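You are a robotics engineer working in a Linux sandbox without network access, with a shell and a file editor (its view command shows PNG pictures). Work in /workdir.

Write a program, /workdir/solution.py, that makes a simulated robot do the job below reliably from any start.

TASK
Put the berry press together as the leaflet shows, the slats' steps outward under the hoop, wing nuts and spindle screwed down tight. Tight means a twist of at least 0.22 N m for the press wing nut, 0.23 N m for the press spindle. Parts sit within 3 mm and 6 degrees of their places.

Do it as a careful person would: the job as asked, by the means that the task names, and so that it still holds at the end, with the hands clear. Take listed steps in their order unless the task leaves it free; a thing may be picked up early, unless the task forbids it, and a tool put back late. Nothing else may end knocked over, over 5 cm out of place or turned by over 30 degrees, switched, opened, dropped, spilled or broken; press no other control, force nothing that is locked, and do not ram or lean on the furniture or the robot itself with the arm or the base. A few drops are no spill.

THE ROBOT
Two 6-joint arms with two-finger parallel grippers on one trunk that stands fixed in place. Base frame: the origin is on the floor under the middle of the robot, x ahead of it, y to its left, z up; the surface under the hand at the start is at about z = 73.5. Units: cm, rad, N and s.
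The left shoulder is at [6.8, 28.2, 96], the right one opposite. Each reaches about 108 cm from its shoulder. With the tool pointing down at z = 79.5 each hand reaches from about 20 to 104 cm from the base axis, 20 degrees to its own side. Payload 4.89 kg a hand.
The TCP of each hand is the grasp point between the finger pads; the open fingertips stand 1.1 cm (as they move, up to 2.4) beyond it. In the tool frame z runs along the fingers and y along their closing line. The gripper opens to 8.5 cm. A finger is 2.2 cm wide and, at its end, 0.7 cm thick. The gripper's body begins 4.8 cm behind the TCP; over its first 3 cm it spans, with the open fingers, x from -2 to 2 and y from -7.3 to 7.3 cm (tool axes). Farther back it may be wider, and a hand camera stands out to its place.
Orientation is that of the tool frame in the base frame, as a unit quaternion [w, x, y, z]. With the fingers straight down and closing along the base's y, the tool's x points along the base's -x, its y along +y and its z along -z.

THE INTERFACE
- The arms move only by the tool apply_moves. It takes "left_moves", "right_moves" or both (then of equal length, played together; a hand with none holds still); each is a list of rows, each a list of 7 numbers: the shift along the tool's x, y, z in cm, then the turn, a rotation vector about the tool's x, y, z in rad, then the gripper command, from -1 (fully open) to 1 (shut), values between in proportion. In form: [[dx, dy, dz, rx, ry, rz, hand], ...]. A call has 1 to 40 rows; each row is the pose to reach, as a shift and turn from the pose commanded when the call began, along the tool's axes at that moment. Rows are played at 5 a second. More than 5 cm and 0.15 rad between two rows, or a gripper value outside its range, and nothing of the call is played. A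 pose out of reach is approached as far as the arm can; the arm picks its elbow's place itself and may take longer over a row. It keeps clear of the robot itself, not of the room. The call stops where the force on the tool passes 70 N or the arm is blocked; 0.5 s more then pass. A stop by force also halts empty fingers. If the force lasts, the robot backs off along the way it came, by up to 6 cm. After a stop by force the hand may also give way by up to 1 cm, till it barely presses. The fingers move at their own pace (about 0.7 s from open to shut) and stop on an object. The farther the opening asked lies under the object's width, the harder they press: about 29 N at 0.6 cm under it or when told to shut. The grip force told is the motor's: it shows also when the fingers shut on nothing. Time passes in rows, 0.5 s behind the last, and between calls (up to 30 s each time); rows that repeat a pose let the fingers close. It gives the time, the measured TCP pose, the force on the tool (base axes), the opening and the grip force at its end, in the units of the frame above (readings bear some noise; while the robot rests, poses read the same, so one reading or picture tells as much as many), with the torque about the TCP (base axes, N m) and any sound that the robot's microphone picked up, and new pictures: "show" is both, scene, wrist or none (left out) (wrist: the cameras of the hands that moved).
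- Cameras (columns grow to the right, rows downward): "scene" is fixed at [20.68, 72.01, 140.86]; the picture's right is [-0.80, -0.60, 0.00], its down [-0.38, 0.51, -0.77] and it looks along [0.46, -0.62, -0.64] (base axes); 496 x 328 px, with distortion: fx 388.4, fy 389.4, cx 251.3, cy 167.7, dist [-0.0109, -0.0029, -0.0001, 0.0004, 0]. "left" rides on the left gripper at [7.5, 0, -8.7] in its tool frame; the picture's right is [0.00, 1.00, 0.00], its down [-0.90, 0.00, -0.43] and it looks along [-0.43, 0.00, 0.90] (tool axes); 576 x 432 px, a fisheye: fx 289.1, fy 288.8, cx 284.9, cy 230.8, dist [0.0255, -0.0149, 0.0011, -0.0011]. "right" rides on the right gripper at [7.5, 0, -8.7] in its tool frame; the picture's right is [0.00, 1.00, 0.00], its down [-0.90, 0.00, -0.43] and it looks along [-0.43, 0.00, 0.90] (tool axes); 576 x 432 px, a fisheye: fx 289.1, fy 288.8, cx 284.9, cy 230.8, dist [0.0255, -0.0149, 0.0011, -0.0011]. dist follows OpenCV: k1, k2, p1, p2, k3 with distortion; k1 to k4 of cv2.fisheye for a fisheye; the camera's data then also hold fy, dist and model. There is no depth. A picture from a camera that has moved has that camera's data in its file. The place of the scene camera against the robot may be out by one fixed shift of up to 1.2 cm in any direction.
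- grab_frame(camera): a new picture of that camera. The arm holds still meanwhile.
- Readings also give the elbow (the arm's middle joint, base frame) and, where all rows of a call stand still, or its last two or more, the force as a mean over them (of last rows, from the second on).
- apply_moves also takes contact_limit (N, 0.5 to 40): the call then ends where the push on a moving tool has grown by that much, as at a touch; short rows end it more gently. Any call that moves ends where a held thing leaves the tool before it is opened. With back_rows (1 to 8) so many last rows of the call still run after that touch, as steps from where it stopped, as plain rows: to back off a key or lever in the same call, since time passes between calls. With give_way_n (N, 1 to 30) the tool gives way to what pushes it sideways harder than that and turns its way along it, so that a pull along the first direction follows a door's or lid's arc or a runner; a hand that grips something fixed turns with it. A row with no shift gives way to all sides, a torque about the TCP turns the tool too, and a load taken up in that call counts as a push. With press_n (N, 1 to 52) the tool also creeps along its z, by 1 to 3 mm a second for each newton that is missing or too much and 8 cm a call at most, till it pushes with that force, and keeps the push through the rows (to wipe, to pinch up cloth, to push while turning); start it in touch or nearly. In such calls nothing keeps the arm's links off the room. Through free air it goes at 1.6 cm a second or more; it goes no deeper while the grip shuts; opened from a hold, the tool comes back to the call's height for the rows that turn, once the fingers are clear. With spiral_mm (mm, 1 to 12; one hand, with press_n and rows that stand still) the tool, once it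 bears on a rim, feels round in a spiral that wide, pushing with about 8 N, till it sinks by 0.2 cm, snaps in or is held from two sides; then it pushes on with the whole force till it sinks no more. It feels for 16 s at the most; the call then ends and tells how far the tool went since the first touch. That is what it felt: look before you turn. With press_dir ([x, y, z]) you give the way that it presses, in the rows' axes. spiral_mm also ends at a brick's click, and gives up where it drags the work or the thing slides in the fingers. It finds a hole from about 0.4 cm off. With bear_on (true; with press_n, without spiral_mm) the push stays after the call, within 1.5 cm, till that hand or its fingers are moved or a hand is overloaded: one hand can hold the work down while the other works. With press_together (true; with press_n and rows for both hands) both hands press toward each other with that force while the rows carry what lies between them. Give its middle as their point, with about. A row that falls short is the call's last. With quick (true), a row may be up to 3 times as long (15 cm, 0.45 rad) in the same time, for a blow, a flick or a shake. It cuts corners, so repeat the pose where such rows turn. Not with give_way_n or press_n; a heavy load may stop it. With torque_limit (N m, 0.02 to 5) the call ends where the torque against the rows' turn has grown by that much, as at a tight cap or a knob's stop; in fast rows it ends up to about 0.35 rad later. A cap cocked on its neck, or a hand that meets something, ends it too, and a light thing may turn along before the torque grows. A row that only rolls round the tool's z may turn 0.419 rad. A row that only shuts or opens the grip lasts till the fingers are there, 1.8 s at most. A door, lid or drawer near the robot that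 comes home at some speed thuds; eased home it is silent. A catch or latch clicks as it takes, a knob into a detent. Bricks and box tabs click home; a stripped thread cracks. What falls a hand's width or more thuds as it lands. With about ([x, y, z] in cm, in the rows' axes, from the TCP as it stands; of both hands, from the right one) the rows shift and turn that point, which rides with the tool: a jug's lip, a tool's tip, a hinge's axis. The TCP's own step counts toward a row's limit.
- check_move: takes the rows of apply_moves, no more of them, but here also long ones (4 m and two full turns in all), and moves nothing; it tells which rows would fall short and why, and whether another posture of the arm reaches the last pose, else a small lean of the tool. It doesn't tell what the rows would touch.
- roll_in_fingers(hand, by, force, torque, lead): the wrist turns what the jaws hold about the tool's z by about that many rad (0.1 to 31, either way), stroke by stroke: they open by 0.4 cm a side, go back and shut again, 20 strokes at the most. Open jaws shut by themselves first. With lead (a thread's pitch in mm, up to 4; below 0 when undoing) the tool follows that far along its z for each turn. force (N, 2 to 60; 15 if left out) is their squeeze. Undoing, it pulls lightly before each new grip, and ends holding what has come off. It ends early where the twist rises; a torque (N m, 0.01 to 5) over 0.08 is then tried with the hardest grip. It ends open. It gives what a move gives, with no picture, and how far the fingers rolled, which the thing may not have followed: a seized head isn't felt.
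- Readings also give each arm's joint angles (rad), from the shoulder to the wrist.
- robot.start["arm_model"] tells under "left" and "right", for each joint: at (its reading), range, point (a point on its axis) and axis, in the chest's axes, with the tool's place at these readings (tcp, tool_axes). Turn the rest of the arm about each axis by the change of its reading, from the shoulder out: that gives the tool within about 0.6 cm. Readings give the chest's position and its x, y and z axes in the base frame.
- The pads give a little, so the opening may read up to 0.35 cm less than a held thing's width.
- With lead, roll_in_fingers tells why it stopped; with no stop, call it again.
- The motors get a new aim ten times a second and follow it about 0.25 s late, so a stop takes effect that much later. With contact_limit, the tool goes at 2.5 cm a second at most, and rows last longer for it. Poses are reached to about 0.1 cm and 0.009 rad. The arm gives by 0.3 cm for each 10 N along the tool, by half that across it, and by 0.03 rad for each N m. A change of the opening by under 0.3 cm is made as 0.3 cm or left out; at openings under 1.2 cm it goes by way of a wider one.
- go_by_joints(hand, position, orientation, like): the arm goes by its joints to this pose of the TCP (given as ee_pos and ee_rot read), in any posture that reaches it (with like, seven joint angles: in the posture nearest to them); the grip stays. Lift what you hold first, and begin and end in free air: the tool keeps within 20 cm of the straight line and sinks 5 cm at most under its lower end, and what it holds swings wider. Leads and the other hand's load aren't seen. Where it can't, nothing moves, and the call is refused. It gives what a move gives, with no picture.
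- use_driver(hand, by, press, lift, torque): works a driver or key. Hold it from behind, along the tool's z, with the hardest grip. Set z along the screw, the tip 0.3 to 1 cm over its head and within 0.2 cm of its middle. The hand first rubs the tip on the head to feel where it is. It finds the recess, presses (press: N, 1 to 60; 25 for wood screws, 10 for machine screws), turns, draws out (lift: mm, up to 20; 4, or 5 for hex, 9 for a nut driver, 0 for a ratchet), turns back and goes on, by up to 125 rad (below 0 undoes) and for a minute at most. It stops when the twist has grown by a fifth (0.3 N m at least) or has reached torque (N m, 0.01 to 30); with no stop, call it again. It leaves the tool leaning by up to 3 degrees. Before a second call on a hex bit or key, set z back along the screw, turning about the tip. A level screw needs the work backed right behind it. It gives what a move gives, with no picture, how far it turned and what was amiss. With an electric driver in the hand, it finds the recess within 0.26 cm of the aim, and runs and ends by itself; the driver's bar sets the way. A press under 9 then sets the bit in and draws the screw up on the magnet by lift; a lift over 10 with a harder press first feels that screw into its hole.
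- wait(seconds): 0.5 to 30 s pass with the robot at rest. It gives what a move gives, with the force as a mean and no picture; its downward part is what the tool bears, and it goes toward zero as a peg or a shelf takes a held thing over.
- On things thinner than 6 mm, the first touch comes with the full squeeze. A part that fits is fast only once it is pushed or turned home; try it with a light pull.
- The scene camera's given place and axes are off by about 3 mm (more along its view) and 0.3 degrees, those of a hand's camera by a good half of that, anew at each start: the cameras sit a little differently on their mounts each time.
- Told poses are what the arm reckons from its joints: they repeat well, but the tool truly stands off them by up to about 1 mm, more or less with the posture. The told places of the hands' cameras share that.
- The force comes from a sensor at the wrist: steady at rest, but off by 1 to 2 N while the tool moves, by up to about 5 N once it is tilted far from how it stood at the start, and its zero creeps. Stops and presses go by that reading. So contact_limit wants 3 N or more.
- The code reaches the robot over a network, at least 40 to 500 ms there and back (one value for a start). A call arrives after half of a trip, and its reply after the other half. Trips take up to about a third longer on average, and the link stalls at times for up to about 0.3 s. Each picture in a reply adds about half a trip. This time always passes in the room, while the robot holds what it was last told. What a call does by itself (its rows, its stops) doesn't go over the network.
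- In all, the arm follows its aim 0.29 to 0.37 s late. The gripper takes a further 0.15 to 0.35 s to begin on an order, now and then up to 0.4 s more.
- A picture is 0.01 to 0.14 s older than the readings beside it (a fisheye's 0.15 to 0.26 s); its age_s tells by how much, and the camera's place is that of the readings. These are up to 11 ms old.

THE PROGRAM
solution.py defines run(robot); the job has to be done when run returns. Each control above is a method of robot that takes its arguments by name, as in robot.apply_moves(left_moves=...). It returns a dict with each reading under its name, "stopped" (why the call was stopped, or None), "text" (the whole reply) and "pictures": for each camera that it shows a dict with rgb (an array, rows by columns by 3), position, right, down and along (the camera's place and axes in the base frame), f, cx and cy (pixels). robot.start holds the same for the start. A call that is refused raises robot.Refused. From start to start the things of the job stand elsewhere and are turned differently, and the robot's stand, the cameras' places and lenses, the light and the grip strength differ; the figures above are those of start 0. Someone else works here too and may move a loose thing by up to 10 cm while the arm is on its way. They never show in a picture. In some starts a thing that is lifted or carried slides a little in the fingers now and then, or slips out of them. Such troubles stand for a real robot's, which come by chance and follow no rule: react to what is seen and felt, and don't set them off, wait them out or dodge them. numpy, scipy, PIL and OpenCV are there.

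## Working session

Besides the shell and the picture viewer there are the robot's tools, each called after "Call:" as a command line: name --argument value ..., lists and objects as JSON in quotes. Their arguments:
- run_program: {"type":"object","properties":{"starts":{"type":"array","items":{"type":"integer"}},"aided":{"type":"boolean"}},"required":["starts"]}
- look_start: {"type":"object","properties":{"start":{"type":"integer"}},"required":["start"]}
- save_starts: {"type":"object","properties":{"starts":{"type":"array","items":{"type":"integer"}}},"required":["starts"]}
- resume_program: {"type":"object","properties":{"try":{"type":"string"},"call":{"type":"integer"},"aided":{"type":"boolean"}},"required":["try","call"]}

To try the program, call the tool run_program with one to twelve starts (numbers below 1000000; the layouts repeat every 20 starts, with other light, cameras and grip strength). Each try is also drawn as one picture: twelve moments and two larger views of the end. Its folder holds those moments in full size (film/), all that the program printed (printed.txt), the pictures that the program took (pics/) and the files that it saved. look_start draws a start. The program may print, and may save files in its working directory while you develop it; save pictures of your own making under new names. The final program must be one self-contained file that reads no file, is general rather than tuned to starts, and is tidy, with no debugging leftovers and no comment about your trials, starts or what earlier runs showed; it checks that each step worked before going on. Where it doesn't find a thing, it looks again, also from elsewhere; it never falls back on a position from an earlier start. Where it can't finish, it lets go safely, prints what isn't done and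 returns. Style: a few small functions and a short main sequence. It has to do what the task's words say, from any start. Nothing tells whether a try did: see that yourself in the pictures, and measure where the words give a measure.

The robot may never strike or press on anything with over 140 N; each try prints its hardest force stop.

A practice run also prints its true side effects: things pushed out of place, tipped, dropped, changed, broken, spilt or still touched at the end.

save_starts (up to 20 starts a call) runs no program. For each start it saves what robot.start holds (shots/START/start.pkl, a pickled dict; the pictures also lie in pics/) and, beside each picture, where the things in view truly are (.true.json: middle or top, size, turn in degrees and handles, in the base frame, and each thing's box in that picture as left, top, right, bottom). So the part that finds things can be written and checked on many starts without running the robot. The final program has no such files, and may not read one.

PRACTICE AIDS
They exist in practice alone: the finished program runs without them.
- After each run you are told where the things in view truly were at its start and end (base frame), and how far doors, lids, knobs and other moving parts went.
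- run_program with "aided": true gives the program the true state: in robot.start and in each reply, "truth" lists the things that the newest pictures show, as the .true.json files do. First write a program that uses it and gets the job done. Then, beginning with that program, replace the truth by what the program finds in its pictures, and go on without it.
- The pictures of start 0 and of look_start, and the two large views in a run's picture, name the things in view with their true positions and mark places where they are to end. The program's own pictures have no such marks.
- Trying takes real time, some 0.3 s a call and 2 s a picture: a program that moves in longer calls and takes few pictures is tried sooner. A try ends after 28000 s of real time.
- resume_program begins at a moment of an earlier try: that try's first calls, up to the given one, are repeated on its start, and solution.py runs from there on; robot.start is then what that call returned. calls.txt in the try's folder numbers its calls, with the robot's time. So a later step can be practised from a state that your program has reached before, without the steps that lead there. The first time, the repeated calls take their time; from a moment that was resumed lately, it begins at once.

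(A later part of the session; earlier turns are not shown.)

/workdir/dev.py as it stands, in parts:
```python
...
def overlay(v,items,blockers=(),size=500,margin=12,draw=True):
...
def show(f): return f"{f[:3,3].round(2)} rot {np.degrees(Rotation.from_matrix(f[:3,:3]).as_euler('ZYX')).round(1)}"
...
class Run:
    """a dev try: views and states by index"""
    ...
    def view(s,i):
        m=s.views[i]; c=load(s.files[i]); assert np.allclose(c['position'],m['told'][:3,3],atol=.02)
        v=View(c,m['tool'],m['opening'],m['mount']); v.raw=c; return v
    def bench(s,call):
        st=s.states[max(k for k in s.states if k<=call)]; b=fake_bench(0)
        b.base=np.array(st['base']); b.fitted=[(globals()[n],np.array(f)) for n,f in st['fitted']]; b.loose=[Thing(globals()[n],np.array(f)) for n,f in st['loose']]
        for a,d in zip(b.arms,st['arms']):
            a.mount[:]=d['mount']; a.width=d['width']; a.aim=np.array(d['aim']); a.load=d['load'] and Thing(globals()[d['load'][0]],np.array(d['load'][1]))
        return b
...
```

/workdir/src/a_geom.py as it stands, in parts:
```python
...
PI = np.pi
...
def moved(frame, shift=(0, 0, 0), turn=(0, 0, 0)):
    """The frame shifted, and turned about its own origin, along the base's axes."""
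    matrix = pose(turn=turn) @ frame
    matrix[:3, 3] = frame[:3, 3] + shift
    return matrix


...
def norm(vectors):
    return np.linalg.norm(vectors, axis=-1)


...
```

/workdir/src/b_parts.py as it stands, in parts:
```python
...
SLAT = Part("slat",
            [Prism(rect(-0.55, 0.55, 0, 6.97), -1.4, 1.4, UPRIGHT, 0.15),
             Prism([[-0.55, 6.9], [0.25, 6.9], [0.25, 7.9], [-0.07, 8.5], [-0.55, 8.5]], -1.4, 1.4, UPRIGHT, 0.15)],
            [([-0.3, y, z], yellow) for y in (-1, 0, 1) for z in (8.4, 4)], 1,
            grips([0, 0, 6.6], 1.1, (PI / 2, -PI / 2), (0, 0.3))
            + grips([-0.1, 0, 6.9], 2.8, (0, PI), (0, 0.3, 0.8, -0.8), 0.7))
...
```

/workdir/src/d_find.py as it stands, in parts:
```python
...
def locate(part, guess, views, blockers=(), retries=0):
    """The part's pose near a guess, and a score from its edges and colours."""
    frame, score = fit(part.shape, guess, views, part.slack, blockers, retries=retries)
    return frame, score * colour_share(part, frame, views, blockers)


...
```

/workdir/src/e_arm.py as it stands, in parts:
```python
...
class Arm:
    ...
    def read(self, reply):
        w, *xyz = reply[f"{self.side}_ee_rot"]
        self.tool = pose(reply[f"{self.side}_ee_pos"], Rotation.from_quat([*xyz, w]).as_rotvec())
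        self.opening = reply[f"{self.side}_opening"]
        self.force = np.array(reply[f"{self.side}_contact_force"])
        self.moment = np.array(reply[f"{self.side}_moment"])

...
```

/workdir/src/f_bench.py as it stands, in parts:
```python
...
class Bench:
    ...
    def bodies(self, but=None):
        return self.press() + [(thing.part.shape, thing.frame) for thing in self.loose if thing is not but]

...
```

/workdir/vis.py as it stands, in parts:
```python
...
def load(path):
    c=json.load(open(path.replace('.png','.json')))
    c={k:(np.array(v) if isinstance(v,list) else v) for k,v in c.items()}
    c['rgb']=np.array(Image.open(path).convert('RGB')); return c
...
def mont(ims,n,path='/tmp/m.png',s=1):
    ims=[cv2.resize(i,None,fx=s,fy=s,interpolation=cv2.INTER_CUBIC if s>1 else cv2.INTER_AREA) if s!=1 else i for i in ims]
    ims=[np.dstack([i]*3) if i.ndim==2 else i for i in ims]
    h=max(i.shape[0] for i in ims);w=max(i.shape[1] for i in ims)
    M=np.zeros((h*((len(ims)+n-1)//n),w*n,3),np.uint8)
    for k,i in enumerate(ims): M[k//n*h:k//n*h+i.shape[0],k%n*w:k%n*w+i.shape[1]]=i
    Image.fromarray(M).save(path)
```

```bash
cd /workdir && cat src/f_bench.py src/g_job.py src/debug.py dev.py
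```

```text
# ---------------------------------------------------------------- the bench

SURE = 0.47
WRIST = Shape(Prism(ring(4, 12), -26, -8, gap=1), Prism(rect(5.5, 11, -2.5, 2.5), -12.5, -7.8, gap=0.7),
              Prism(rect(-6, -3, -2.5, 2.5), -12.7, -7.6, gap=0.7))
FINGERTIPS = np.c_[rect(-1.1, 1.1, -5, 5), np.full(4, 2.45)]
LEAFLET_ZONE = Shape(Prism([[12, -1], [40, -1], [40, 30], [24, 30]], -28, 24, UPRIGHT, 3))


class Thing:
    """A part with its pose: on the bench, or in the tool frame while it is held."""

    def __init__(self, part, frame):
        self.part, self.frame = part, frame


class Bench:
    """Both arms and all that is known: the base's pose, the parts fitted on it, the loose things."""

    def __init__(self, robot):
        self.robot, self.arms = robot, [Arm(robot, "left"), Arm(robot, "right")]
        self.base, self.fitted, self.loose = None, [], []

    def press(self):
        return [(BASE.shape, self.base)] + [(part.shape, self.base @ place) for part, place in self.fitted]

    def bodies(self, but=None):
        return self.press() + [(thing.part.shape, thing.frame) for thing in self.loose if thing is not but]

    def raised(self, tool, load=None):
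        """The pose, lifted if need be till the hand and its load pass over everything."""
        ceiling = max(put(frame, shape.points)[:, 2].max() for shape, frame in self.press()) + 1.2
        points = [FINGERTIPS, WRIST.points] + ([put(load.frame, load.part.shape.points)] if load else [])
        return moved(tool, Z * max(0, ceiling - put(tool, np.vstack(points))[:, 2].min()))

    def clearance(self, tool, opening, bodies):
        """The least gap between the hand and the bodies, here and on the way down to here."""
        gaps, near = [9.0], bodies + [(LEAFLET_ZONE, self.base)]
        near = [body for body in near if body[0].distance(body[1], put(tool, [[0, 0, -6]]))[0] < 16]
        for shape in (hand_shape(opening), WRIST) if near else ():
            others = np.vstack([put(frame, other.points[::2]) for other, frame in near])
            gaps.append(gap_to(near, put(tool, shape.points[::3])))
            gaps += [shape.distance(moved(tool, Z * rise), others).min() for rise in (0, 3, 6)]
        return min(gaps)

    def pose_cost(self, arm, tool, opening, load, bodies):
        """How awkward it is to bring the hand down to this pose; infinite where it can't be done."""
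        cost = max(arm.strain(tool), arm.strain(self.raised(tool, load)))
        wrist = put(tool, -Z * 24.2) - 10 * arm.posture(tool[:3, 3], tool[:3, 2])[0]
        if cost == np.inf or min(wrist[2] - 8, put(tool, WRIST.points)[:, 2].min()) < self.base[2, 3] + 1:
            return np.inf
        gap = self.clearance(tool, opening, bodies)
        return cost + 3 * lean_of(tool @ DOWN) ** 2 + 4 * max(0, 0.8 - gap) + 100 * max(0, 0.1 - gap)

    def travel(self, arm, goal):
        """Takes the hand up, across and down to the goal, with the other arm out of the way."""
        for other in self.arms:
            if other is not arm:
                self.park(other)
        self.cross(arm, goal)

    def park(self, arm):
        rest = pose(arm.shoulder * [1, 1.1, 1] + [40, 0, 10]) @ DOWN
        if norm(offset(arm.aim, rest)) > 1:
            self.cross(arm, rest)

    def cross(self, arm, goal):
        up, over = self.raised(arm.aim, arm.load), self.raised(goal, arm.load)
        level = [self.raised(tool, arm.load) for tool in arm.line(up, over, 4)]
        stop = arm.play(arm.line(arm.aim, up) + [up] + level + [over] + arm.line(over, goal, 3) + [goal])
        if stop:
            raise Trouble(f"the {arm.side} arm {stop}")

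    def look_from(self, arm, point, roll=0.0):
        """A view with the open hand over the point, or as near to it as the arm reaches."""
        while arm.posture(point, -Z)[1] > 78:
            point = point + unit((arm.shoulder - point) * [1, 1, 0])
        arm.width = OPEN
        self.travel(arm, arm.rolled(point, -Z, roll))
        return arm.look()

    def nearer_arm(self, point):
        return min(self.arms, key=lambda arm: norm(point - arm.shoulder))

    def find_base(self):
        """Finds the base from where the hands are, else from other places high over the table."""
        middle = np.array([66, 0, 74.4])
        for shift in (None, 0, -12, 12):
            for arm in self.arms if shift is not None else ():
                arm.move(at_height(arm.aim, 110), pose([58 + shift, 0.45 * arm.shoulder[1], 110]) @ DOWN, settle=1)
            found = detect(BASE, [arm.look() for arm in self.arms], middle, (28, 32))
            DBG('find base', [round(float(s), 2) for _, s in found])
            if found and found[0][1] > 0.42:
                self.base = pose(found[0][0][:3, 3], Z * wrap(yaw_of(found[0][0]), PI))
                return
        raise Trouble("the base was not found")

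    def calibrate(self, arm):
        """Measures the camera's mount, and the base with it, from views at four turns of the wrist."""
        for height in (22, 25, 28):
            views = [self.look_from(arm, put(self.base, Z * height), roll) for roll in (-2.3, -0.75, 0.75, 2.3)]
            arm.mount[:] = 0
            frame, score = fit_mount(views, locate(BASE, self.base, views, retries=2)[0])
            DBG('calibrated', arm.side, arm.mount, frame, score)
            if score > 0.5:
                self.base = pose(frame[:3, 3], Z * yaw_of(frame))
                return
        raise Trouble(f"the {arm.side} camera could not be calibrated")

    def survey(self, wanted, attempt=0):
        """Looks over both halves of the mat for the wanted parts, given with their numbers."""
        self.loose = [thing for thing in self.loose if thing.part not in wanted]
        shift = put(pose(turn=Z * 2.4 * attempt), X * 9 * min(attempt, 1))
        halves = [([self.look_from(arm, put(self.base, shift + [x, side * y, 25])) for x, y in ((-9, 20), (6, 35))],
                   put(self.base, [-6, side * 28, 0])) for arm, side in zip(self.arms, (1, -1))]
        for part, count in wanted.items():
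            found = [entry for views, middle in halves
                     for entry in detect(part, views, middle, (32, 38), count, self.bodies())]
            DBG('survey', part.name, sorted([round(float(s), 2) for _, s in found])[::-1][:count + 1])
            for frame, score in sorted(found, key=lambda entry: -entry[1]):
                if count and score > SURE and gap_to(self.bodies(), put(frame, [part.shape.heart])) > 0.3:
                    self.loose.append(Thing(part, frame))
                    count -= 1

    def refresh_base(self, view, arm):
        """Measures the base anew in a view from close by."""
        held = [(arm.load.part.shape, view.tool @ arm.load.frame)] if arm.load else []
        frame, score = fit(BASE.shape, self.base, [view], [0.5, 0.5, 0.001, 1e-4, 1e-4, 0.05], self.bodies()[1:] + held)
        DBG('  base', offset(self.base, frame), score)
        if score < 0.35:
            raise Trouble("the base is not where it was")
        self.base = frame


# ---------------------------------------------------------------- picking and placing

PICK_ROOM, RELEASE_ROOM = 1.8, 0.7


def alike(part, frame):
    return [frame @ turn for turn in around(part.turns)]


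def best_of(options):
    return min(options, key=lambda option: option[0], default=(np.inf, None))


def plan_carry(bench, things, targets):
    """The easiest way to bring one of the things to one of the target poses:
    (cost, arm, thing, the tool's pose on the thing, its width there)."""
    options, part = [], things[0].part
    for arm in bench.arms:
        for hold, width, cost in sorted(part.holds, key=lambda entry: entry[2]):
            load = Thing(part, inv(hold))
            picks = [(bench.pose_cost(arm, frame @ hold, width + PICK_ROOM, load, bench.bodies(thing))
                      - 0.01 * norm(frame[:3, 3] - bench.base[:3, 3]), thing, inv(thing.frame) @ frame)
                     for thing in things for frame in alike(part, thing.frame) if cost < best_of(options)[0] + 0.5]
            pick_cost, *choice = best_of(picks)
            if cost + pick_cost < best_of(options)[0]:
                cost += pick_cost + best_target(bench, arm, load, width, targets)[0]
                options.append((cost, arm, *choice, hold, width))
    return best_of(options)


def best_target(bench, arm, load, width, targets):
    return best_of((bench.pose_cost(arm, target @ inv(load.frame), width + RELEASE_ROOM, load, bench.press()), target)
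                   for target in targets)


def pick(bench, arm, thing, turn, hold, width):
    """Looks at the thing from close by, grips it and lifts it."""
    part, frame = thing.part, thing.frame @ turn
    rise = Z * (put(frame, part.shape.points)[:, 2].max() + 1.5 - put(frame @ hold, FINGERTIPS)[:, 2].min())
    arm.width = width + PICK_ROOM
    bench.travel(arm, moved(frame @ hold, rise))
    thing.frame, score = locate(part, frame, [arm.look()], bench.bodies(thing), retries=2)
    DBG('pick', part.name, arm.side, thing.frame, offset(frame, thing.frame), score)
    if score < SURE:
        bench.loose.remove(thing)
        raise Trouble(f"the {part.name} is not where it was")
    tool = thing.frame @ hold
    arm.move(moved(tool, rise - Z))
    arm.move(tool, pace=0.4, contact_limit=6)
    short = offset(tool, arm.tool)[2]
    if short < 0.5:
        arm.grip(0)
    DBG('  gripped', offset(tool, arm.tool), arm.opening, arm.force)
    if short >= 0.5 or abs(arm.opening + 0.1 - width) > 0.4:
        arm.grip(width + PICK_ROOM)
        bench.loose.remove(thing)
        raise Trouble(f"the fingers missed the {part.name}")
    bench.loose.remove(thing)
    arm.load = Thing(part, inv(moved(tool, Z * short)) @ thing.frame)
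    arm.move(moved(arm.aim, Z * 3.5), pace=1, settle=1)
    measure_load(bench, arm, arm.look())


def measure_load(bench, arm, view):
    """Measures how the held part sits between the pads."""
    part = arm.load.part
    slack = [0.5, 0.03, 0.25, 0.01, 0.15, 0.01]
    frame, score = fit(part.shape, view.tool @ arm.load.frame, [view], slack, bench.bodies(),
                       view.tool @ pose(Z * 1.5), retries=3)
    DBG('  held', offset(arm.load.frame, inv(view.tool) @ frame), score, arm.opening)
    if score < 0.3 or arm.opening < 0.3:
        raise Trouble(f"the {part.name} is not in the fingers")
    arm.load.frame = inv(view.tool) @ frame


def line_up(bench, arm, place):
    """Brings the held part to a pose on the base, by sight."""
    bench.travel(arm, bench.base @ place @ inv(arm.load.frame))
    for _ in range(4):
        view = arm.look()
        measure_load(bench, arm, view)
        bench.refresh_base(view, arm)
        miss = offset(arm.tool @ arm.load.frame, bench.base @ place)
        DBG('  miss', miss, 'lag', offset(arm.aim, arm.tool))
        goal = bench.base @ place @ inv(arm.load.frame)
        if norm(miss[:3]) < 0.15 and norm(miss[3:]) < 0.02:
            return goal
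        arm.move(moved(goal, Z * 0.8), goal, settle=1)
    return goal


def lower(arm, seat, depth):
    """Lets the load down, gently at the mouth and at the seat; gives how far over the seat it stopped."""
    heights = [h for h in (depth - 0.5, 0.4) if 0.4 <= h < offset(seat, arm.aim)[2]] + [-0.5]
    path = [arm.aim]
    for height in heights:
        path += arm.line(path[-1], moved(seat, Z * height), 0.4 if height == 0.4 else 0.12)
    arm.play(path[1:], contact_limit=4)
    return offset(seat, arm.tool)[2]


def insert(bench, arm, place, depth):
    """Sets the held part into its place; where it lands on the rim, it tries close beside."""
    hover = line_up(bench, arm, moved(place, Z * (depth + 0.8)))
    sidesteps = [np.zeros(3)] + [put(turn, Y * r) for r, n in ((0.07, 4), (0.14, 8), (0.22, 8)) for turn in around(n)]
    for sidestep in sidesteps:
        seat = moved(hover, (bench.base @ place)[:3, :3] @ sidestep - Z * (depth + 0.8))
        arm.move(moved(seat, Z * (depth + 0.6)))
        short = lower(arm, seat, depth)
        DBG('  lowered', sidestep, short, offset(seat @ arm.load.frame, arm.tool @ arm.load.frame), arm.force, arm.moment)
        if short < 0.4:
            return
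    raise Trouble(f"the {arm.load.part.name} does not go into its place")


def let_go(arm):
    arm.grip(arm.opening + 0.15 + RELEASE_ROOM)
    arm.load = None
    arm.move(moved(arm.aim, Z * 4.5), pace=1.5, settle=1)


def check_place(bench, arm, part, place):
    view = arm.look()
    bench.fitted.append((part, place))
    bench.refresh_base(view, arm)
    frame, score = fit(part.shape, bench.base @ place, [view], [0.3, 0.3, 0.3, 0.05, 0.05, 0.05], bench.press()[:-1])
    DBG('  placed', offset(bench.base @ place, frame), score)


def fit_part(bench, part, place, depth):
    things = [thing for thing in bench.loose if thing.part is part]
    cost, arm, *choice = plan_carry(bench, things, alike(part, bench.base @ place))
    DBG('PLAN', part.name, cost, arm.side, choice[2], choice[3])
    pick(bench, arm, *choice)
    place = inv(bench.base) @ best_target(bench, arm, arm.load, arm.opening, alike(part, bench.base @ place))[1]
    insert(bench, arm, place, depth)
    let_go(arm)
    check_place(bench, arm, part, place)


def run(robot):
    bench = Bench(robot)
    bench.find_base()
    for arm in bench.arms:
        bench.calibrate(arm)
    bench.survey({part: len(places) for part, places, _ in STEPS} | {CUP: 1})
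    for part, places, depth in STEPS[:5]:
        for place in places:
            fit_part(bench, part, place, depth)

import pickle, time, traceback
np.set_printoptions(precision=2, suppress=True, linewidth=220)
_LOG, _VIEWS, _STATES, _N = [], [], {}, {'calls': 0, 't': 0, 'truth': None, 'bench': None}
def _fmt(x):
    if isinstance(x, np.ndarray) and x.shape == (4, 4):
        return f"{x[:3,3].round(2)}r{np.degrees(Rotation.from_matrix(x[:3,:3]).as_euler('ZYX')).round(1)}"
    if isinstance(x, np.ndarray) and x.shape == (6,): return f"{x[:3].round(2)}d{np.degrees(x[3:]).round(1)}"
    if isinstance(x, (float, np.floating)): return f"{x:.2f}"
    return str(x)
def DBG(*a):
    line = f"c{_N['calls']} v{len(_VIEWS)-1} " + ' '.join(' '.join(map(_fmt, a)).split()).replace('[ ', '[').replace(' ]', ']')
    open('log.txt', 'a').write(line + '\n')
def _state(b):
    names = {v: k for k, v in globals().items() if isinstance(v, Part)}
    return dict(base=b.base.tolist(), fitted=[(names[p], f.tolist()) for p, f in b.fitted], loose=[(names[t.part], t.frame.tolist()) for t in b.loose],
                arms=[dict(mount=a.mount.tolist(), width=a.width, aim=a.aim.tolist(), load=a.load and (names[a.load.part], a.load.frame.tolist())) for a in b.arms])
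def _restore(b, s):
    b.base = np.array(s['base']); b.fitted = [(globals()[n], np.array(f)) for n, f in s['fitted']]
    b.loose = [Thing(globals()[n], np.array(f)) for n, f in s['loose']]
    for a, d in zip(b.arms, s['arms']):
        a.mount[:] = d['mount']; a.width = d['width']; a.aim = np.array(d['aim'])
        a.load = d['load'] and Thing(globals()[d['load'][0]], np.array(d['load'][1]))
class _Spy:
    def __init__(s, robot): s._r = robot; s.start = robot.start; s.Refused = robot.Refused
    def __getattr__(s, name):
        def call(**kw):
            b = _N['bench']
            if b is not None and getattr(b, 'base', None) is not None: _STATES[_N['calls']] = _state(b)
            r = getattr(s._r, name)(**kw)
            _N['calls'] += 1
            if r.get('truth'): _N['truth'] = r['truth']
            if name != 'grab_frame':
                extra = [l for l in r['text'].splitlines() if not l.startswith(('t:', 'left_', 'right_', 'chest', 'left joints', 'right joints')) and 'changed by as much as was asked' not in l]
                if extra: DBG('TEXT', extra)
                side = 'left' if 'left_moves' in kw or kw.get('hand') == 'left' else 'right'
                open('calls_log.txt', 'a').write(f"c{_N['calls']} t{r.get('t')} {name} {side} n{len(kw.get(side+'_moves', []))} { {k: v for k, v in kw.items() if 'moves' not in k} } p{r.get(side+'_ee_pos')} q{r.get(side+'_joint angles', [0])[-1]} f{r.get(side+'_contact_force')} m{r.get(side+'_moment')} o{r.get(side+'_opening')} g{r.get(side+'_finger_force')} {(r.get('stopped') or '')[:70]}\n")
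            return r
        return call
_look = Arm.look
def _look2(self):
    v = _look(self)
    _VIEWS.append(dict(side=self.side, told=v.told, tool=v.tool, opening=self.opening, mount=self.mount, call=_N['calls']))
    return v
Arm.look = _look2
_init = Bench.__init__
def _init2(self, robot): _N['bench'] = self; _init(self, robot)
Bench.__init__ = _init2
_main = run
def run(robot):
    t = time.time(); c = time.process_time()
    try: _main(_Spy(robot))
    except Exception: DBG('CRASH', traceback.format_exc()); raise
    finally:
        DBG('END real', time.time() - t, 'cpu', time.process_time() - c)
        if _N['bench'] is not None and getattr(_N['bench'], 'base', None) is not None: _STATES[_N['calls']] = _state(_N['bench'])
        pickle.dump(dict(views=_VIEWS, states=_STATES), open('dbg.pkl', 'wb'))
import glob,os,sys,json,pickle,time
from vis import load,mont,plane,grid
for f in sorted(glob.glob('/workdir/src/[a-z]_*.py')): exec(compile(open(f).read(),f,'exec'))
np.set_printoptions(precision=3,suppress=True,linewidth=200)
CAM={'left':[7.45,0.025,-8.79],'right':[7.53,-0.16,-8.655]}
def mkview(path,opening=8.5,mount=None):
    c=load(path); side='left' if 'left' in os.path.basename(path) else 'right'
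    v=View(c,np.eye(4),opening,np.zeros(6) if mount is None else mount)
    M=pose(CAM[side]); M[:3,:3]=np.array([[0,1,0],[-0.9029,0,-0.4299],[-0.4299,0,0.9029]]).T
    v.tool=v.told@inv(M); v.raw=c; return v
def overlay(v,items,blockers=(),size=500,margin=12,draw=True):
    pts=[]
    for sh,fr in items:
        p,_=sh.edges(fr,v.camera[:3,3]); pts.append(v.pixels(p[v.shows(p,blockers)]))
    px=np.vstack(pts)
    if not len(px): return np.zeros((size,size,3),np.uint8)
    c=(px.min(0)+px.max(0))/2; s=size/((px.max(0)-px.min(0)).max()+2*margin)
    im=cv2.warpAffine(np.clip(v.rgb,0,255).astype(np.uint8),np.array([[-s,0,size/2+s*c[0]],[0,-s,size/2+s*c[1]]]),(size,size),flags=cv2.INTER_CUBIC)
    if draw:
        for q in (c-px)*s+size/2: cv2.circle(im,(int(q[0]*16),int(q[1]*16)),14,(0,255,60),-1,cv2.LINE_AA,4)
    return im
def measure(make,par,frame,views,slack,free=None,blockers=(),calibrate=False,reaches=(4,3,2,2,2,1.5,1.5)):
    """fit shape parameters together with the pose"""
    par=dict(par); free=free or list(par); guess=frame
    for reach in reaches:
        sh=make(**par); A=[];B=[];W=[]
        dS=[]
        for k in free:
            for e in (1e-4,-1e-4):
                s2=make(**{**par,k:par[k]+e}).samples
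                if len(s2)==len(sh.samples): dS.append((s2[:,0]-sh.samples[:,0])/e); break
        from scipy.spatial import cKDTree
        tree=cKDTree(sh.samples[:,0])
        for v in views:
            rows,m,w=edge_equations(v,sh,frame,pose(frame[:3,3]),reach,blockers)
            idx=tree.query(put(inv(frame),v.match(sh,frame,reach,blockers)[0]))[1]
            A.append(np.c_[rows,np.stack([np.sum(rows[:,:3]*(d[idx]@frame[:3,:3].T),1) for d in dS],1)]);B.append(m);W.append(w)
        A=np.vstack(A);B=np.concatenate(B);W=np.concatenate(W)
        K=np.diag(np.r_[slack,np.array([.3]*3+[.006]*3)*(1 if calibrate else 1e-4),[0.3]*len(free)]**-2.)
        gone=np.r_[offset(guess,frame),views[0].mount*calibrate,np.zeros(len(free))];x=np.zeros(len(K))
        for sc in (reach,reach/2,reach/3,reach/4):
            Wt=A.T*W/(1+((B-A@x)/sc)**2)**2; x=np.linalg.solve(Wt@A+K,Wt@B-K@gone)
        frame=moved(frame,x[:3],x[3:6]); views[0].mount+=x[6:12]*calibrate
        for k,d in zip(free,x[12:]): par[k]+=d
    print({k:round(float(v),3) for k,v in par.items()},show(frame),'mount',views[0].mount)
    return par,frame
def show(f): return f"{f[:3,3].round(2)} rot {np.degrees(Rotation.from_matrix(f[:3,:3]).as_euler('ZYX')).round(1)}"
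def DBG(*a): print(*[show(x) if isinstance(x,np.ndarray) and x.shape==(4,4) else x for x in a])
class Run:
    """a dev try: views and states by index"""
    def __init__(s,d):
        s.d=d; D=pickle.load(open(glob.glob(d+'/**/dbg.pkl',recursive=True)[0],'rb')); s.views,s.states=D['views'],D['states']
        s.files=[f for f in sorted(glob.glob(d+'/pics/*.png'),key=lambda f:int(os.path.basename(f).split('_')[0])) if 'scene' not in f][-len(s.views):]
    def view(s,i):
        m=s.views[i]; c=load(s.files[i]); assert np.allclose(c['position'],m['told'][:3,3],atol=.02)
        v=View(c,m['tool'],m['opening'],m['mount']); v.raw=c; return v
    def bench(s,call):
        st=s.states[max(k for k in s.states if k<=call)]; b=fake_bench(0)
        b.base=np.array(st['base']); b.fitted=[(globals()[n],np.array(f)) for n,f in st['fitted']]; b.loose=[Thing(globals()[n],np.array(f)) for n,f in st['loose']]
        for a,d in zip(b.arms,st['arms']):
            a.mount[:]=d['mount']; a.width=d['width']; a.aim=np.array(d['aim']); a.load=d['load'] and Thing(globals()[d['load'][0]],np.array(d['load'][1]))
        return b
def fake_bench(i):
    class R: start=pickle.load(open(f'/workdir/shots/{i}/start.pkl','rb'))
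    return Bench(R)
```

Call:
run_program --starts '[0]'

```text
start 0: the program crashed; ended at 175 s after 70 calls; force stops 0; side effects: none; picture: runs/005_start0/film.png
truly, at the start (base frame, cm): berry press base middle [66.4, 6.5, 82.5], turned -90.0 degrees; basket slat middle [67.5, 46.0, 78.6], turned 180.0 degrees; basket slat middle [67.5, 39.2, 78.6], turned 180.0 degrees; basket slat middle [67.5, 32.4, 78.6], turned 180.0 degrees; basket slat middle [67.5, 25.6, 78.6], turned 180.0 degrees; basket slat middle [75.0, 46.0, 78.6], turned 180.0 degrees; basket slat middle [75.0, 39.2, 78.6], turned 180.0 degrees; basket slat middle [75.0, 32.4, 78.6], turned 180.0 degrees; basket slat middle [75.0, 25.6, 78.6], turned 180.0 degrees; basket hoop middle [56.7, 39.2, 75.5], turned 78.0 degrees; pressing plunger middle [73.0, -16.0, 77.5], turned -90.0 degrees; press pillar middle [74.5, -25.5, 79.4], turned -90.0 degrees; press pillar middle [74.5, -32.5, 79.4], turned -90.0 degrees; press beam middle [51.5, -22.5, 76.6], turned -90.0 degrees; press wing nut middle [60.9, -26.4, 75.4], turned 33.0 degrees; press wing nut middle [57.4, -20.7, 75.4], turned -151.0 degrees
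truly, at the end (base frame, cm): berry press base middle [66.4, 6.5, 82.5], turned -90.0 degrees; basket slat middle [67.5, 1.8, 81.2], turned -90.0 degrees; basket slat middle [67.5, 11.2, 81.2], turned 90.0 degrees; basket slat middle [67.5, 32.4, 78.6], turned -180.0 degrees; basket slat middle [67.5, 25.6, 78.6], turned -180.0 degrees; basket slat middle [75.0, 46.0, 78.6], turned -180.0 degrees; basket slat middle [75.0, 39.1, 78.7], turned -180.0 degrees; basket slat middle [75.0, 32.4, 78.6], turned -180.0 degrees; basket slat middle [75.0, 25.6, 78.6], turned -180.0 degrees; basket hoop middle [56.7, 39.2, 75.5], turned 78.0 degrees; pressing plunger middle [73.0, -16.0, 77.5], turned -90.0 degrees; press pillar middle [74.5, -32.5, 79.4], turned -90.0 degrees; press beam middle [51.5, -22.5, 76.6], turned -90.0 degrees; press wing nut middle [60.9, -26.4, 75.4], turned 33.0 degrees; press wing nut middle [57.4, -20.7, 75.4], turned -151.0 degrees; press spindle middle [57.4, -32.0, 75.8], turned 163.0 degrees
Traceback (most recent call last):
  File "solution.py", line 930, in run
    try: _main(_Spy(robot))
         ~~~~~^^^^^^^^^^^^^
  File "solution.py", line 878, in run
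    fit_part(bench, part, place, depth)
    ~~~~~~~~^^^^^^^^^^^^^^^^^^^^^^^^^^^
  File "solution.py", line 863, in fit_part
    pick(bench, arm, *choice)
    ~~~~^^^^^^^^^^^^^^^^^^^^^
  File "solution.py", line 790, in pick
    measure_load(bench, arm, arm.look())
    ~~~~~~~~~~~~^^^^^^^^^^^^^^^^^^^^^^^^
  File "solution.py", line 801, in measure_load
    raise Trouble(f"the {part.name} is not in the fingers")
<run_path>.Trouble: the slat is not in the fingers
```

```bash
cd /workdir && ls runs/005_start0 runs/005_start0/* | head -60; cat $(find runs/005_start0 -name log.txt) | cut -c1-260; tail -32 $(find runs/005_start0 -name calls_log.txt) | cut -c1-230
```

```text
runs/005_start0/calls.txt
runs/005_start0/calls_log.txt
runs/005_start0/dbg.pkl
runs/005_start0/film.png
runs/005_start0/log.txt
runs/005_start0/printed.txt
runs/005_start0/solution.py

runs/005_start0:
calls.txt
calls_log.txt
dbg.pkl
film
film.png
log.txt
pics
printed.txt
solution.py

runs/005_start0/film:
00_0s.png
01_16s.png
02_24s.png
03_42s.png
04_57s.png
05_63s.png
06_107s.png
07_114s.png
08_130s.png
09_149s.png
10_158s.png
11_175s.png

runs/005_start0/pics:
000_left.json
000_left.png
000_right.json
000_right.png
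000_scene.json
000_scene.png
001_left.json
001_left.png
002_right.json
002_right.png
007_left.json
007_left.png
009_left.json
009_left.png
012_left.json
012_left.png
014_left.json
014_left.png
018_right.json
018_right.png
021_right.json
021_right.png
023_right.json
023_right.png
026_right.json
026_right.png
c2 v1 find base [0.66, 0.33]
c11 v5 calibrated left [0.03 -0.16 -0.3]d[-0.1 0. 0.] [67.55 6.43 74.4]r[-0.1 -0. 0.5] 0.62
c20 v9 calibrated right [0.17 0.02 -0.06]d[-0.1 0.1 0.] [67.55 6.44 74.27]r[-0.1 -0.1 -0.3] 0.59
c30 v13 survey slat [0.77, 0.74, 0.73, 0.71, 0.68, 0.68, 0.65, 0.63, 0.61]
c30 v13 survey hoop [0.68]
c30 v13 survey plunger [0.82, 0.28]
c30 v13 survey pillar [0.85, 0.84, 0.51]
c30 v13 survey beam [0.89, 0.27]
c30 v13 survey wing nut [0.7, 0.69, 0.41]
c30 v13 survey spindle [0.65, 0.34]
c30 v13 survey spindle's cup [0.7, 0.42]
c30 v13 PLAN slat 0.42 left [-0.1 0. 8.4]r[0. 0. 180.] 2.80
c33 v14 pick slat left [67.67 45.96 74.29]r[179.8 -0. 0.1] [0.01 0.02 0.]d[-0. 0. -0.1] 0.72
c36 v14 gripped [-0.01 0.04 -0.02]d[-0.2 0.2 -0.2] 2.80 [0.1 -0.2 0.]
c38 v15 held [-0.07 -0.02 -0.07]d[0.2 -0.2 -0.] 0.64 2.80
c40 v16 held [0.02 -0.02 -0.04]d[0.2 0. 0.] 0.63 2.80
c40 v16 base [0.01 0.03 0.]d[-0. -0. -0.2] 0.68
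c40 v16 miss [0.06 -0.03 0.05]d[-0.1 0.1 -0.2] lag [-0.08 0.06 -0.09]d[0.1 0. 0.1]
c42 v16 lowered [0. 0. 0.] 0.04 [0.01 0.03 0.04]d[0.1 -0.1 0.2] [0.4 0. 0.4] [0.02 0.08 0.01]
c45 v17 base [-0.02 -0.04 0.]d[0. -0. -0.] 0.71
c45 v17 placed [-0.01 -0.06 0.09]d[-0.4 0. 0.] 0.78
c45 v17 PLAN slat 0.45 left [-0.1 0. 8.4]r[0. 0. 180.] 2.80
c47 v18 pick slat left [67.71 39.14 74.28]r[179.4 0.1 -0.] [0.05 0.02 0.]d[0. 0. -0.4] 0.66
c50 v18 gripped [0.11 -0.02 -0.04]d[-0. 0.1 -0.4] 2.80 [0.2 -0.1 0.2]
c52 v19 held [0.12 0.01 -0.05]d[-0. -0.1 -0.] 0.68 2.80
c54 v20 held [0.33 0.02 0.11]d[-0. 3. 0.] 0.79 2.80
c54 v20 base [-0. -0.01 0.]d[0. -0. -0.] 0.68
c54 v20 miss [0. -0.34 0.15]d[-2.8 -0.2 0.2] lag [0.02 0.02 -0.04]d[-0.1 0.3 -0.2]
c56 v21 held [-0.24 -0.04 -0.17]d[0.3 -3. -0.1] 0.73 2.80
c56 v21 base [-0.03 0.03 0.]d[0. 0. 0.1] 0.68
c56 v21 miss [0.06 0.26 -0.15]d[3.2 -0.5 0.4] lag [-0.02 0.04 -0.03]d[-0.2 0.3 -0.3]
c58 v22 held [-0.05 0.01 -0.03]d[-0. -0.1 0.] 0.77 2.80
c58 v22 base [0.01 -0.06 0.]d[0. -0. 0.2] 0.65
c58 v22 miss [-0.01 -0.09 0.03]d[-0.1 -0. 0.4] lag [-0.01 0.05 -0.06]d[0.2 0. -0.2]
c60 v22 lowered [0. 0. 0.] 0.06 [0.02 0.01 0.06]d[-0. -0.1 -0.4] [0.6 0.1 0.4] [-0.03 0.1 0.01]
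c63 v23 base [0.03 -0.01 0.]d[-0. -0. -0.1] 0.67
c63 v23 placed [0. 0.07 0.1]d[-0.1 -0.1 -0.3] 0.80
c63 v23 PLAN slat 0.32 left [0. 0. 8.15]r[-90. 0. 180.] 1.10
c65 v24 pick slat left [75.2 39.17 74.27]r[-6.6 0.1 -0.] [-0.02 0.07 0.]d[0. 0. -8.6] 0.55
c68 v24 gripped [-0.12 0. -0.02]d[-0.1 0.4 1.5] 1.15 [-1.7 -0.4 0.2]
c69 v24 TEXT ['stopped in row 5 (left hand): the held thing left the tool; the commanded pose is now the measured one']
c70 v25 held [0.29 -0.05 -0.]d[0.5 0. 0.] 0.64 0.00
c70 v25 CRASH Traceback (most recent call last): File "solution.py", line 930, in run try: _main(_Spy(robot)) ~~~~~^^^^^^^^^^^^^ File "solution.py", line 878, in run fit_part(bench, part, place, depth) ~~~~~~~~^^^^^^^^^^^^^^^^^^^^^^^^^^^ File "solution.py", li
c70 v25 END real 189.77 cpu 44.70
c24 t63.4 apply_moves left n11 {} p[73.56, 41.51, 99.2] q-0.002 f[0.2, 0.0, -0.1] m[-0.01, 0.04, 0.02] o8.51 g0.1 
c26 t66.8 apply_moves left n13 {} p[46.01, 46.21, 105.94] q-0.438 f[0.6, 0.1, -0.5] m[-0.01, 0.08, 0.02] o8.51 g0.1 
c27 t70.2 apply_moves right n14 {} p[58.51, -13.51, 99.26] q0.0 f[-0.1, -0.6, 0.4] m[0.06, -0.01, -0.02] o8.51 g0.0 
c29 t73.2 apply_moves right n11 {} p[73.52, -28.52, 99.3] q-0.003 f[0.2, -0.1, 0.1] m[0.01, 0.04, -0.03] o8.51 g0.1 
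c31 t106.7 apply_moves right n14 {} p[46.04, -46.21, 106.02] q-0.447 f[0.2, -0.2, -0.2] m[0.03, 0.04, 0.0] o8.51 g0.0 
c32 t110.6 apply_moves left n14 {} p[67.68, 46.0, 86.7] q-0.29 f[-0.4, -0.4, -0.3] m[0.06, -0.06, 0.01] o4.65 g0.1 
c34 t111.7 apply_moves left n1 {} p[67.71, 45.96, 85.67] q-0.29 f[0.3, 0.1, -0.3] m[-0.01, 0.03, 0.02] o4.65 g0.0 
c35 t113.9 apply_moves left n8 {'contact_limit': 6} p[67.73, 45.99, 82.68] q-0.29 f[0.1, 0.1, 0.1] m[-0.01, 0.0, 0.03] o4.65 g0.0 
c36 t115.9 apply_moves left n3 {} p[67.76, 46.0, 82.67] q-0.291 f[0.1, -0.2, 0.0] m[0.03, 0.03, 0.01] o2.8 g28.7 
c37 t117.6 apply_moves left n5 {} p[67.71, 46.0, 86.18] q-0.291 f[-0.1, 0.1, -1.0] m[-0.02, 0.0, -0.02] o2.8 g28.8 
c39 t123.3 apply_moves left n24 {} p[67.47, 1.92, 87.4] q1.963 f[0.0, -0.2, -0.2] m[0.04, -0.02, 0.01] o2.8 g28.7 
c41 t124.5 apply_moves left n1 {} p[67.49, 1.94, 87.18] q1.963 f[0.5, -0.3, -0.3] m[0.04, 0.08, 0.0] o2.8 g28.9 
c42 t128.6 apply_moves left n20 {'contact_limit': 4} p[67.54, 1.92, 85.29] q1.963 f[0.4, 0.0, 0.4] m[0.02, 0.08, 0.01] o2.8 g28.5 stopped in row 18 (left hand): the force on the tool changed by as muc
c43 t130.3 apply_moves left n3 {} p[67.54, 1.92, 85.29] q1.963 f[0.4, 0.2, 0.2] m[-0.03, 0.04, 0.02] o3.72 g0.1 
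c44 t131.9 apply_moves left n5 {} p[67.5, 1.92, 89.76] q1.963 f[-0.3, -0.2, -0.7] m[0.03, -0.04, 0.02] o3.72 g0.1 
c46 t136.8 apply_moves left n19 {} p[67.84, 39.13, 86.7] q-0.182 f[-0.2, 0.2, -0.4] m[-0.02, -0.01, 0.03] o4.59 g0.0 
c48 t137.9 apply_moves left n1 {} p[67.93, 39.19, 85.67] q-0.183 f[-0.5, -0.1, -0.3] m[0.0, -0.06, 0.01] o4.59 g0.0 
c49 t140.2 apply_moves left n8 {'contact_limit': 6} p[67.9, 39.11, 82.63] q-0.182 f[0.0, -0.1, 0.0] m[0.02, 0.0, 0.02] o4.59 g0.1 
c50 t141.9 apply_moves left n3 {} p[67.9, 39.11, 82.64] q-0.19 f[0.2, -0.1, 0.2] m[0.0, 0.0, 0.02] o2.8 g29.1 
c51 t143.6 apply_moves left n5 {} p[67.88, 39.16, 86.12] q-0.19 f[-0.1, -0.2, -1.3] m[0.01, 0.0, 0.01] o2.8 g28.5 
c53 t149.1 apply_moves left n23 {} p[67.57, 10.84, 87.43] q-1.307 f[0.4, 0.0, -0.2] m[-0.01, 0.05, 0.0] o2.8 g28.6 
c55 t150.9 apply_moves left n4 {} p[67.52, 10.96, 87.57] q-1.328 f[0.0, 0.2, -0.6] m[-0.03, 0.01, 0.01] o2.8 g28.6 
c57 t152.6 apply_moves left n4 {} p[67.5, 10.81, 87.35] q-1.306 f[0.3, 0.0, -0.8] m[-0.01, 0.05, 0.01] o2.8 g29.0 
c59 t153.8 apply_moves left n1 {} p[67.5, 10.83, 87.16] q-1.306 f[0.0, 0.3, -0.5] m[-0.05, 0.01, 0.04] o2.8 g29.0 
c60 t157.9 apply_moves left n20 {'contact_limit': 4} p[67.5, 10.75, 85.24] q-1.304 f[0.6, 0.1, 0.4] m[-0.03, 0.1, 0.01] o2.8 g28.9 stopped in row 18 (left hand): the force on the tool changed by as muc
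c61 t159.4 apply_moves left n3 {} p[67.5, 10.75, 85.24] q-1.304 f[0.3, 0.1, -0.3] m[-0.01, 0.06, 0.01] o3.72 g0.0 
c62 t161.1 apply_moves left n5 {} p[67.5, 10.75, 89.69] q-1.304 f[0.2, -0.6, -0.6] m[0.09, 0.02, -0.01] o3.72 g0.1 
c64 t168.1 apply_moves left n30 {} p[75.15, 39.13, 86.65] q1.454 f[-0.2, -0.2, 0.4] m[0.02, -0.03, 0.02] o2.91 g0.1 
c66 t169.4 apply_moves left n2 {} p[75.09, 39.17, 85.64] q1.307 f[0.7, 0.1, 0.2] m[-0.01, 0.11, 0.01] o2.91 g0.0 
c67 t171.9 apply_moves left n9 {'contact_limit': 6} p[75.11, 39.17, 82.39] q1.309 f[-0.2, -0.2, 0.7] m[0.05, -0.01, 0.01] o2.91 g0.0 
c68 t173.5 apply_moves left n3 {} p[75.09, 39.18, 82.4] q1.326 f[-1.7, -0.4, 0.2] m[0.04, -0.01, 0.57] o1.15 g28.8 
c69 t175.2 apply_moves left n5 {} p[75.15, 39.26, 85.91] q1.304 f[0.1, 0.3, 0.3] m[-0.05, 0.03, 0.01] o0.0 g22.8 stopped in row 5 (left hand): the held thing left the tool; the comman
```

View /workdir/runs/005_start0/film.png

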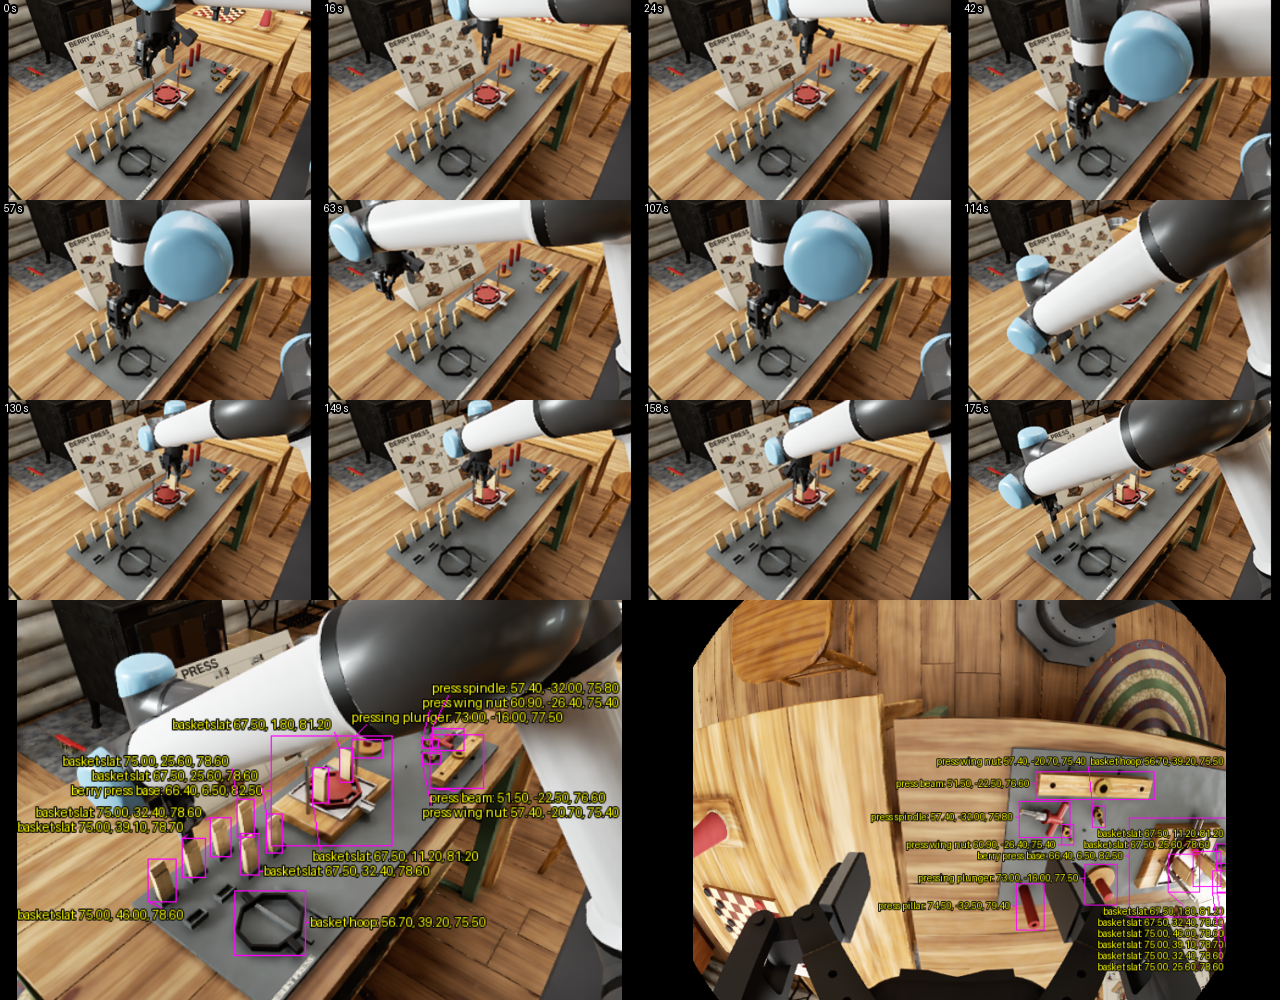

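```bash
cd /workdir && cat > /tmp/t.py <<'E'
exec(open('dev.py').read())
R=Run('runs/005_start0')
ims=[]
for vi,c,xy in ((24,65,(75.2,39.1)),(14,33,(67.7,46)),(18,47,(67.7,39.1))):
    v=R.view(vi); b=R.bench(c-1)
    th=min(b.loose,key=lambda t:norm(t.frame[:2,3]-xy))
    for flip in (0,PI):
        f,s=locate(SLAT,moved(th.frame,turn=Z*flip),[v],b.bodies(th),retries=2)
        print(vi,show(f),round(s,2))
        if vi!=18: ims.append(overlay(v,[(SLAT.shape,f)],b.bodies(th),size=400))
b=R.bench(31)
for t in b.loose: print(t.part.name,show(t.frame))
for vi in (20,21):
    v=R.view(vi); b=R.bench({20:54,21:56}[vi]); a=b.arms[0]
    ims.append(overlay(v,[(SLAT.shape,v.tool@a.load.frame)],size=400))
mont(ims,3)
E
python3 - < /tmp/t.py; sed -n 1,40p vis.py
```

```text
24 [75.2  39.17 74.27] rot [-6.6  0.1 -0. ] 0.55
24 [75.07 39.22 74.27] rot [179.4   0.   -0. ] 0.77
14 [67.67 45.96 74.29] rot [179.8  -0.    0.1] 0.72
14 [67.66 45.96 74.29] rot [-0.5  0.1  0. ] 0.59
18 [67.71 39.14 74.28] rot [179.4   0.1  -0. ] 0.66
18 [67.67 39.13 74.28] rot [-0.2  0.2 -0. ] 0.53
slat [67.66 39.11 74.28] rot [179.8   0.2  -0. ]
slat [67.61 32.26 74.28] rot [179.6  -0.    0.1]
slat [67.66 45.94 74.29] rot [179.8   0.    0. ]
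slat [ 50.52 -14.61  74.27] rot [177.2  -0.1  -0. ]
slat [75.13 25.45 74.28] rot [-179.8    0.    -0.1]
slat [67.59 25.46 74.28] rot [-179.8   -0.     0.1]
slat [75.16 32.25 74.28] rot [180.   0.   0.]
slat [75.22 39.1  74.27] rot [ 2.  0. -0.]
hoop [56.84 39.14 74.76] rot [167.5  -3.1   2.6]
plunger [ 73.05 -15.99  74.28] rot [ 2.2 -0.   0.1]
pillar [ 74.55 -32.54  74.27] rot [34.4  0.  -0.1]
pillar [ 74.56 -25.54  74.27] rot [12.4 -0.1 -0. ]
beam [ 51.53 -22.5   75.09] rot [90.1 -0.1  0.2]
wing nut [ 57.43 -20.73  74.26] rot [29.4 -0.   0. ]
wing nut [ 60.93 -26.44  74.26] rot [32.9 -0.   0. ]
spindle [ 56.11 -35.88  76.45] rot [162.4  -1.8  99.8]
spindle's cup [ 64.54 -32.02  74.27] rot [0.2 0.  0. ]
import numpy as np, cv2, json
from PIL import Image
def load(path):
    c=json.load(open(path.replace('.png','.json')))
    c={k:(np.array(v) if isinstance(v,list) else v) for k,v in c.items()}
    c['rgb']=np.array(Image.open(path).convert('RGB')); return c
def axes(c): return np.array([c['right'],c['down'],c['along']])
def proj(c,P):
    q=(np.asarray(P,float)-c['position'])@axes(c).T
    k=c['dist']
    if c['model']=='fisheye':
        r=np.hypot(q[...,0],q[...,1])+1e-12; t=np.arctan2(r,q[...,2]); s=t*(1+k[0]*t**2+k[1]*t**4+k[2]*t**6+k[3]*t**8)/r
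    else:
        r2=(q[...,0]**2+q[...,1]**2)/q[...,2]**2; s=(1+k[0]*r2+k[1]*r2**2)/q[...,2]
    return np.stack([c['f']*q[...,0]*s+c['cx'],c['fy']*q[...,1]*s+c['cy']],-1)
def ray(c,uv):
    uv=np.asarray(uv,float); x=(uv[...,0]-c['cx'])/c['f']; y=(uv[...,1]-c['cy'])/c['fy']; k=c['dist']
    d=np.hypot(x,y)+1e-12
    if c['model']=='fisheye':
        t=d.copy()
        for _ in range(8): t=d/(1+k[0]*t**2+k[1]*t**4+k[2]*t**6+k[3]*t**8)
        q=np.stack([x/d*np.sin(t),y/d*np.sin(t),np.cos(t)],-1)
    else:
        s=1+k[0]*d**2; q=np.stack([x/s,y/s,np.ones_like(x)],-1); q/=np.linalg.norm(q,axis=-1,keepdims=True)
    return q@axes(c)
def onz(c,uv,z):
    d=ray(c,uv); return c['position']+d*((z-c['position'][2])/d[...,2:3])
def tri(*obs):
    A=np.zeros((3,3));b=np.zeros(3)
    for c,uv in obs:
        d=ray(c,uv);M=np.eye(3)-np.outer(d,d);A+=M;b+=M@c['position']
    return np.linalg.solve(A,b)
def plane(c,o,eu,ev,w,h,res):
    u,v=np.meshgrid((np.arange(int(w*res))+.5)/res-w/2,(np.arange(int(h*res))+.5)/res-h/2)
    P=np.array(o)+u[...,None]*np.array(eu)+v[...,None]*np.array(ev)
    m=proj(c,P).astype(np.float32)
    return cv2.remap(c['rgb'],m[...,0],m[...,1],cv2.INTER_CUBIC)
def grid(im,res,step=1):
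    im=im.copy();h,w=im.shape[:2]
    for i in range(-40,41):
```

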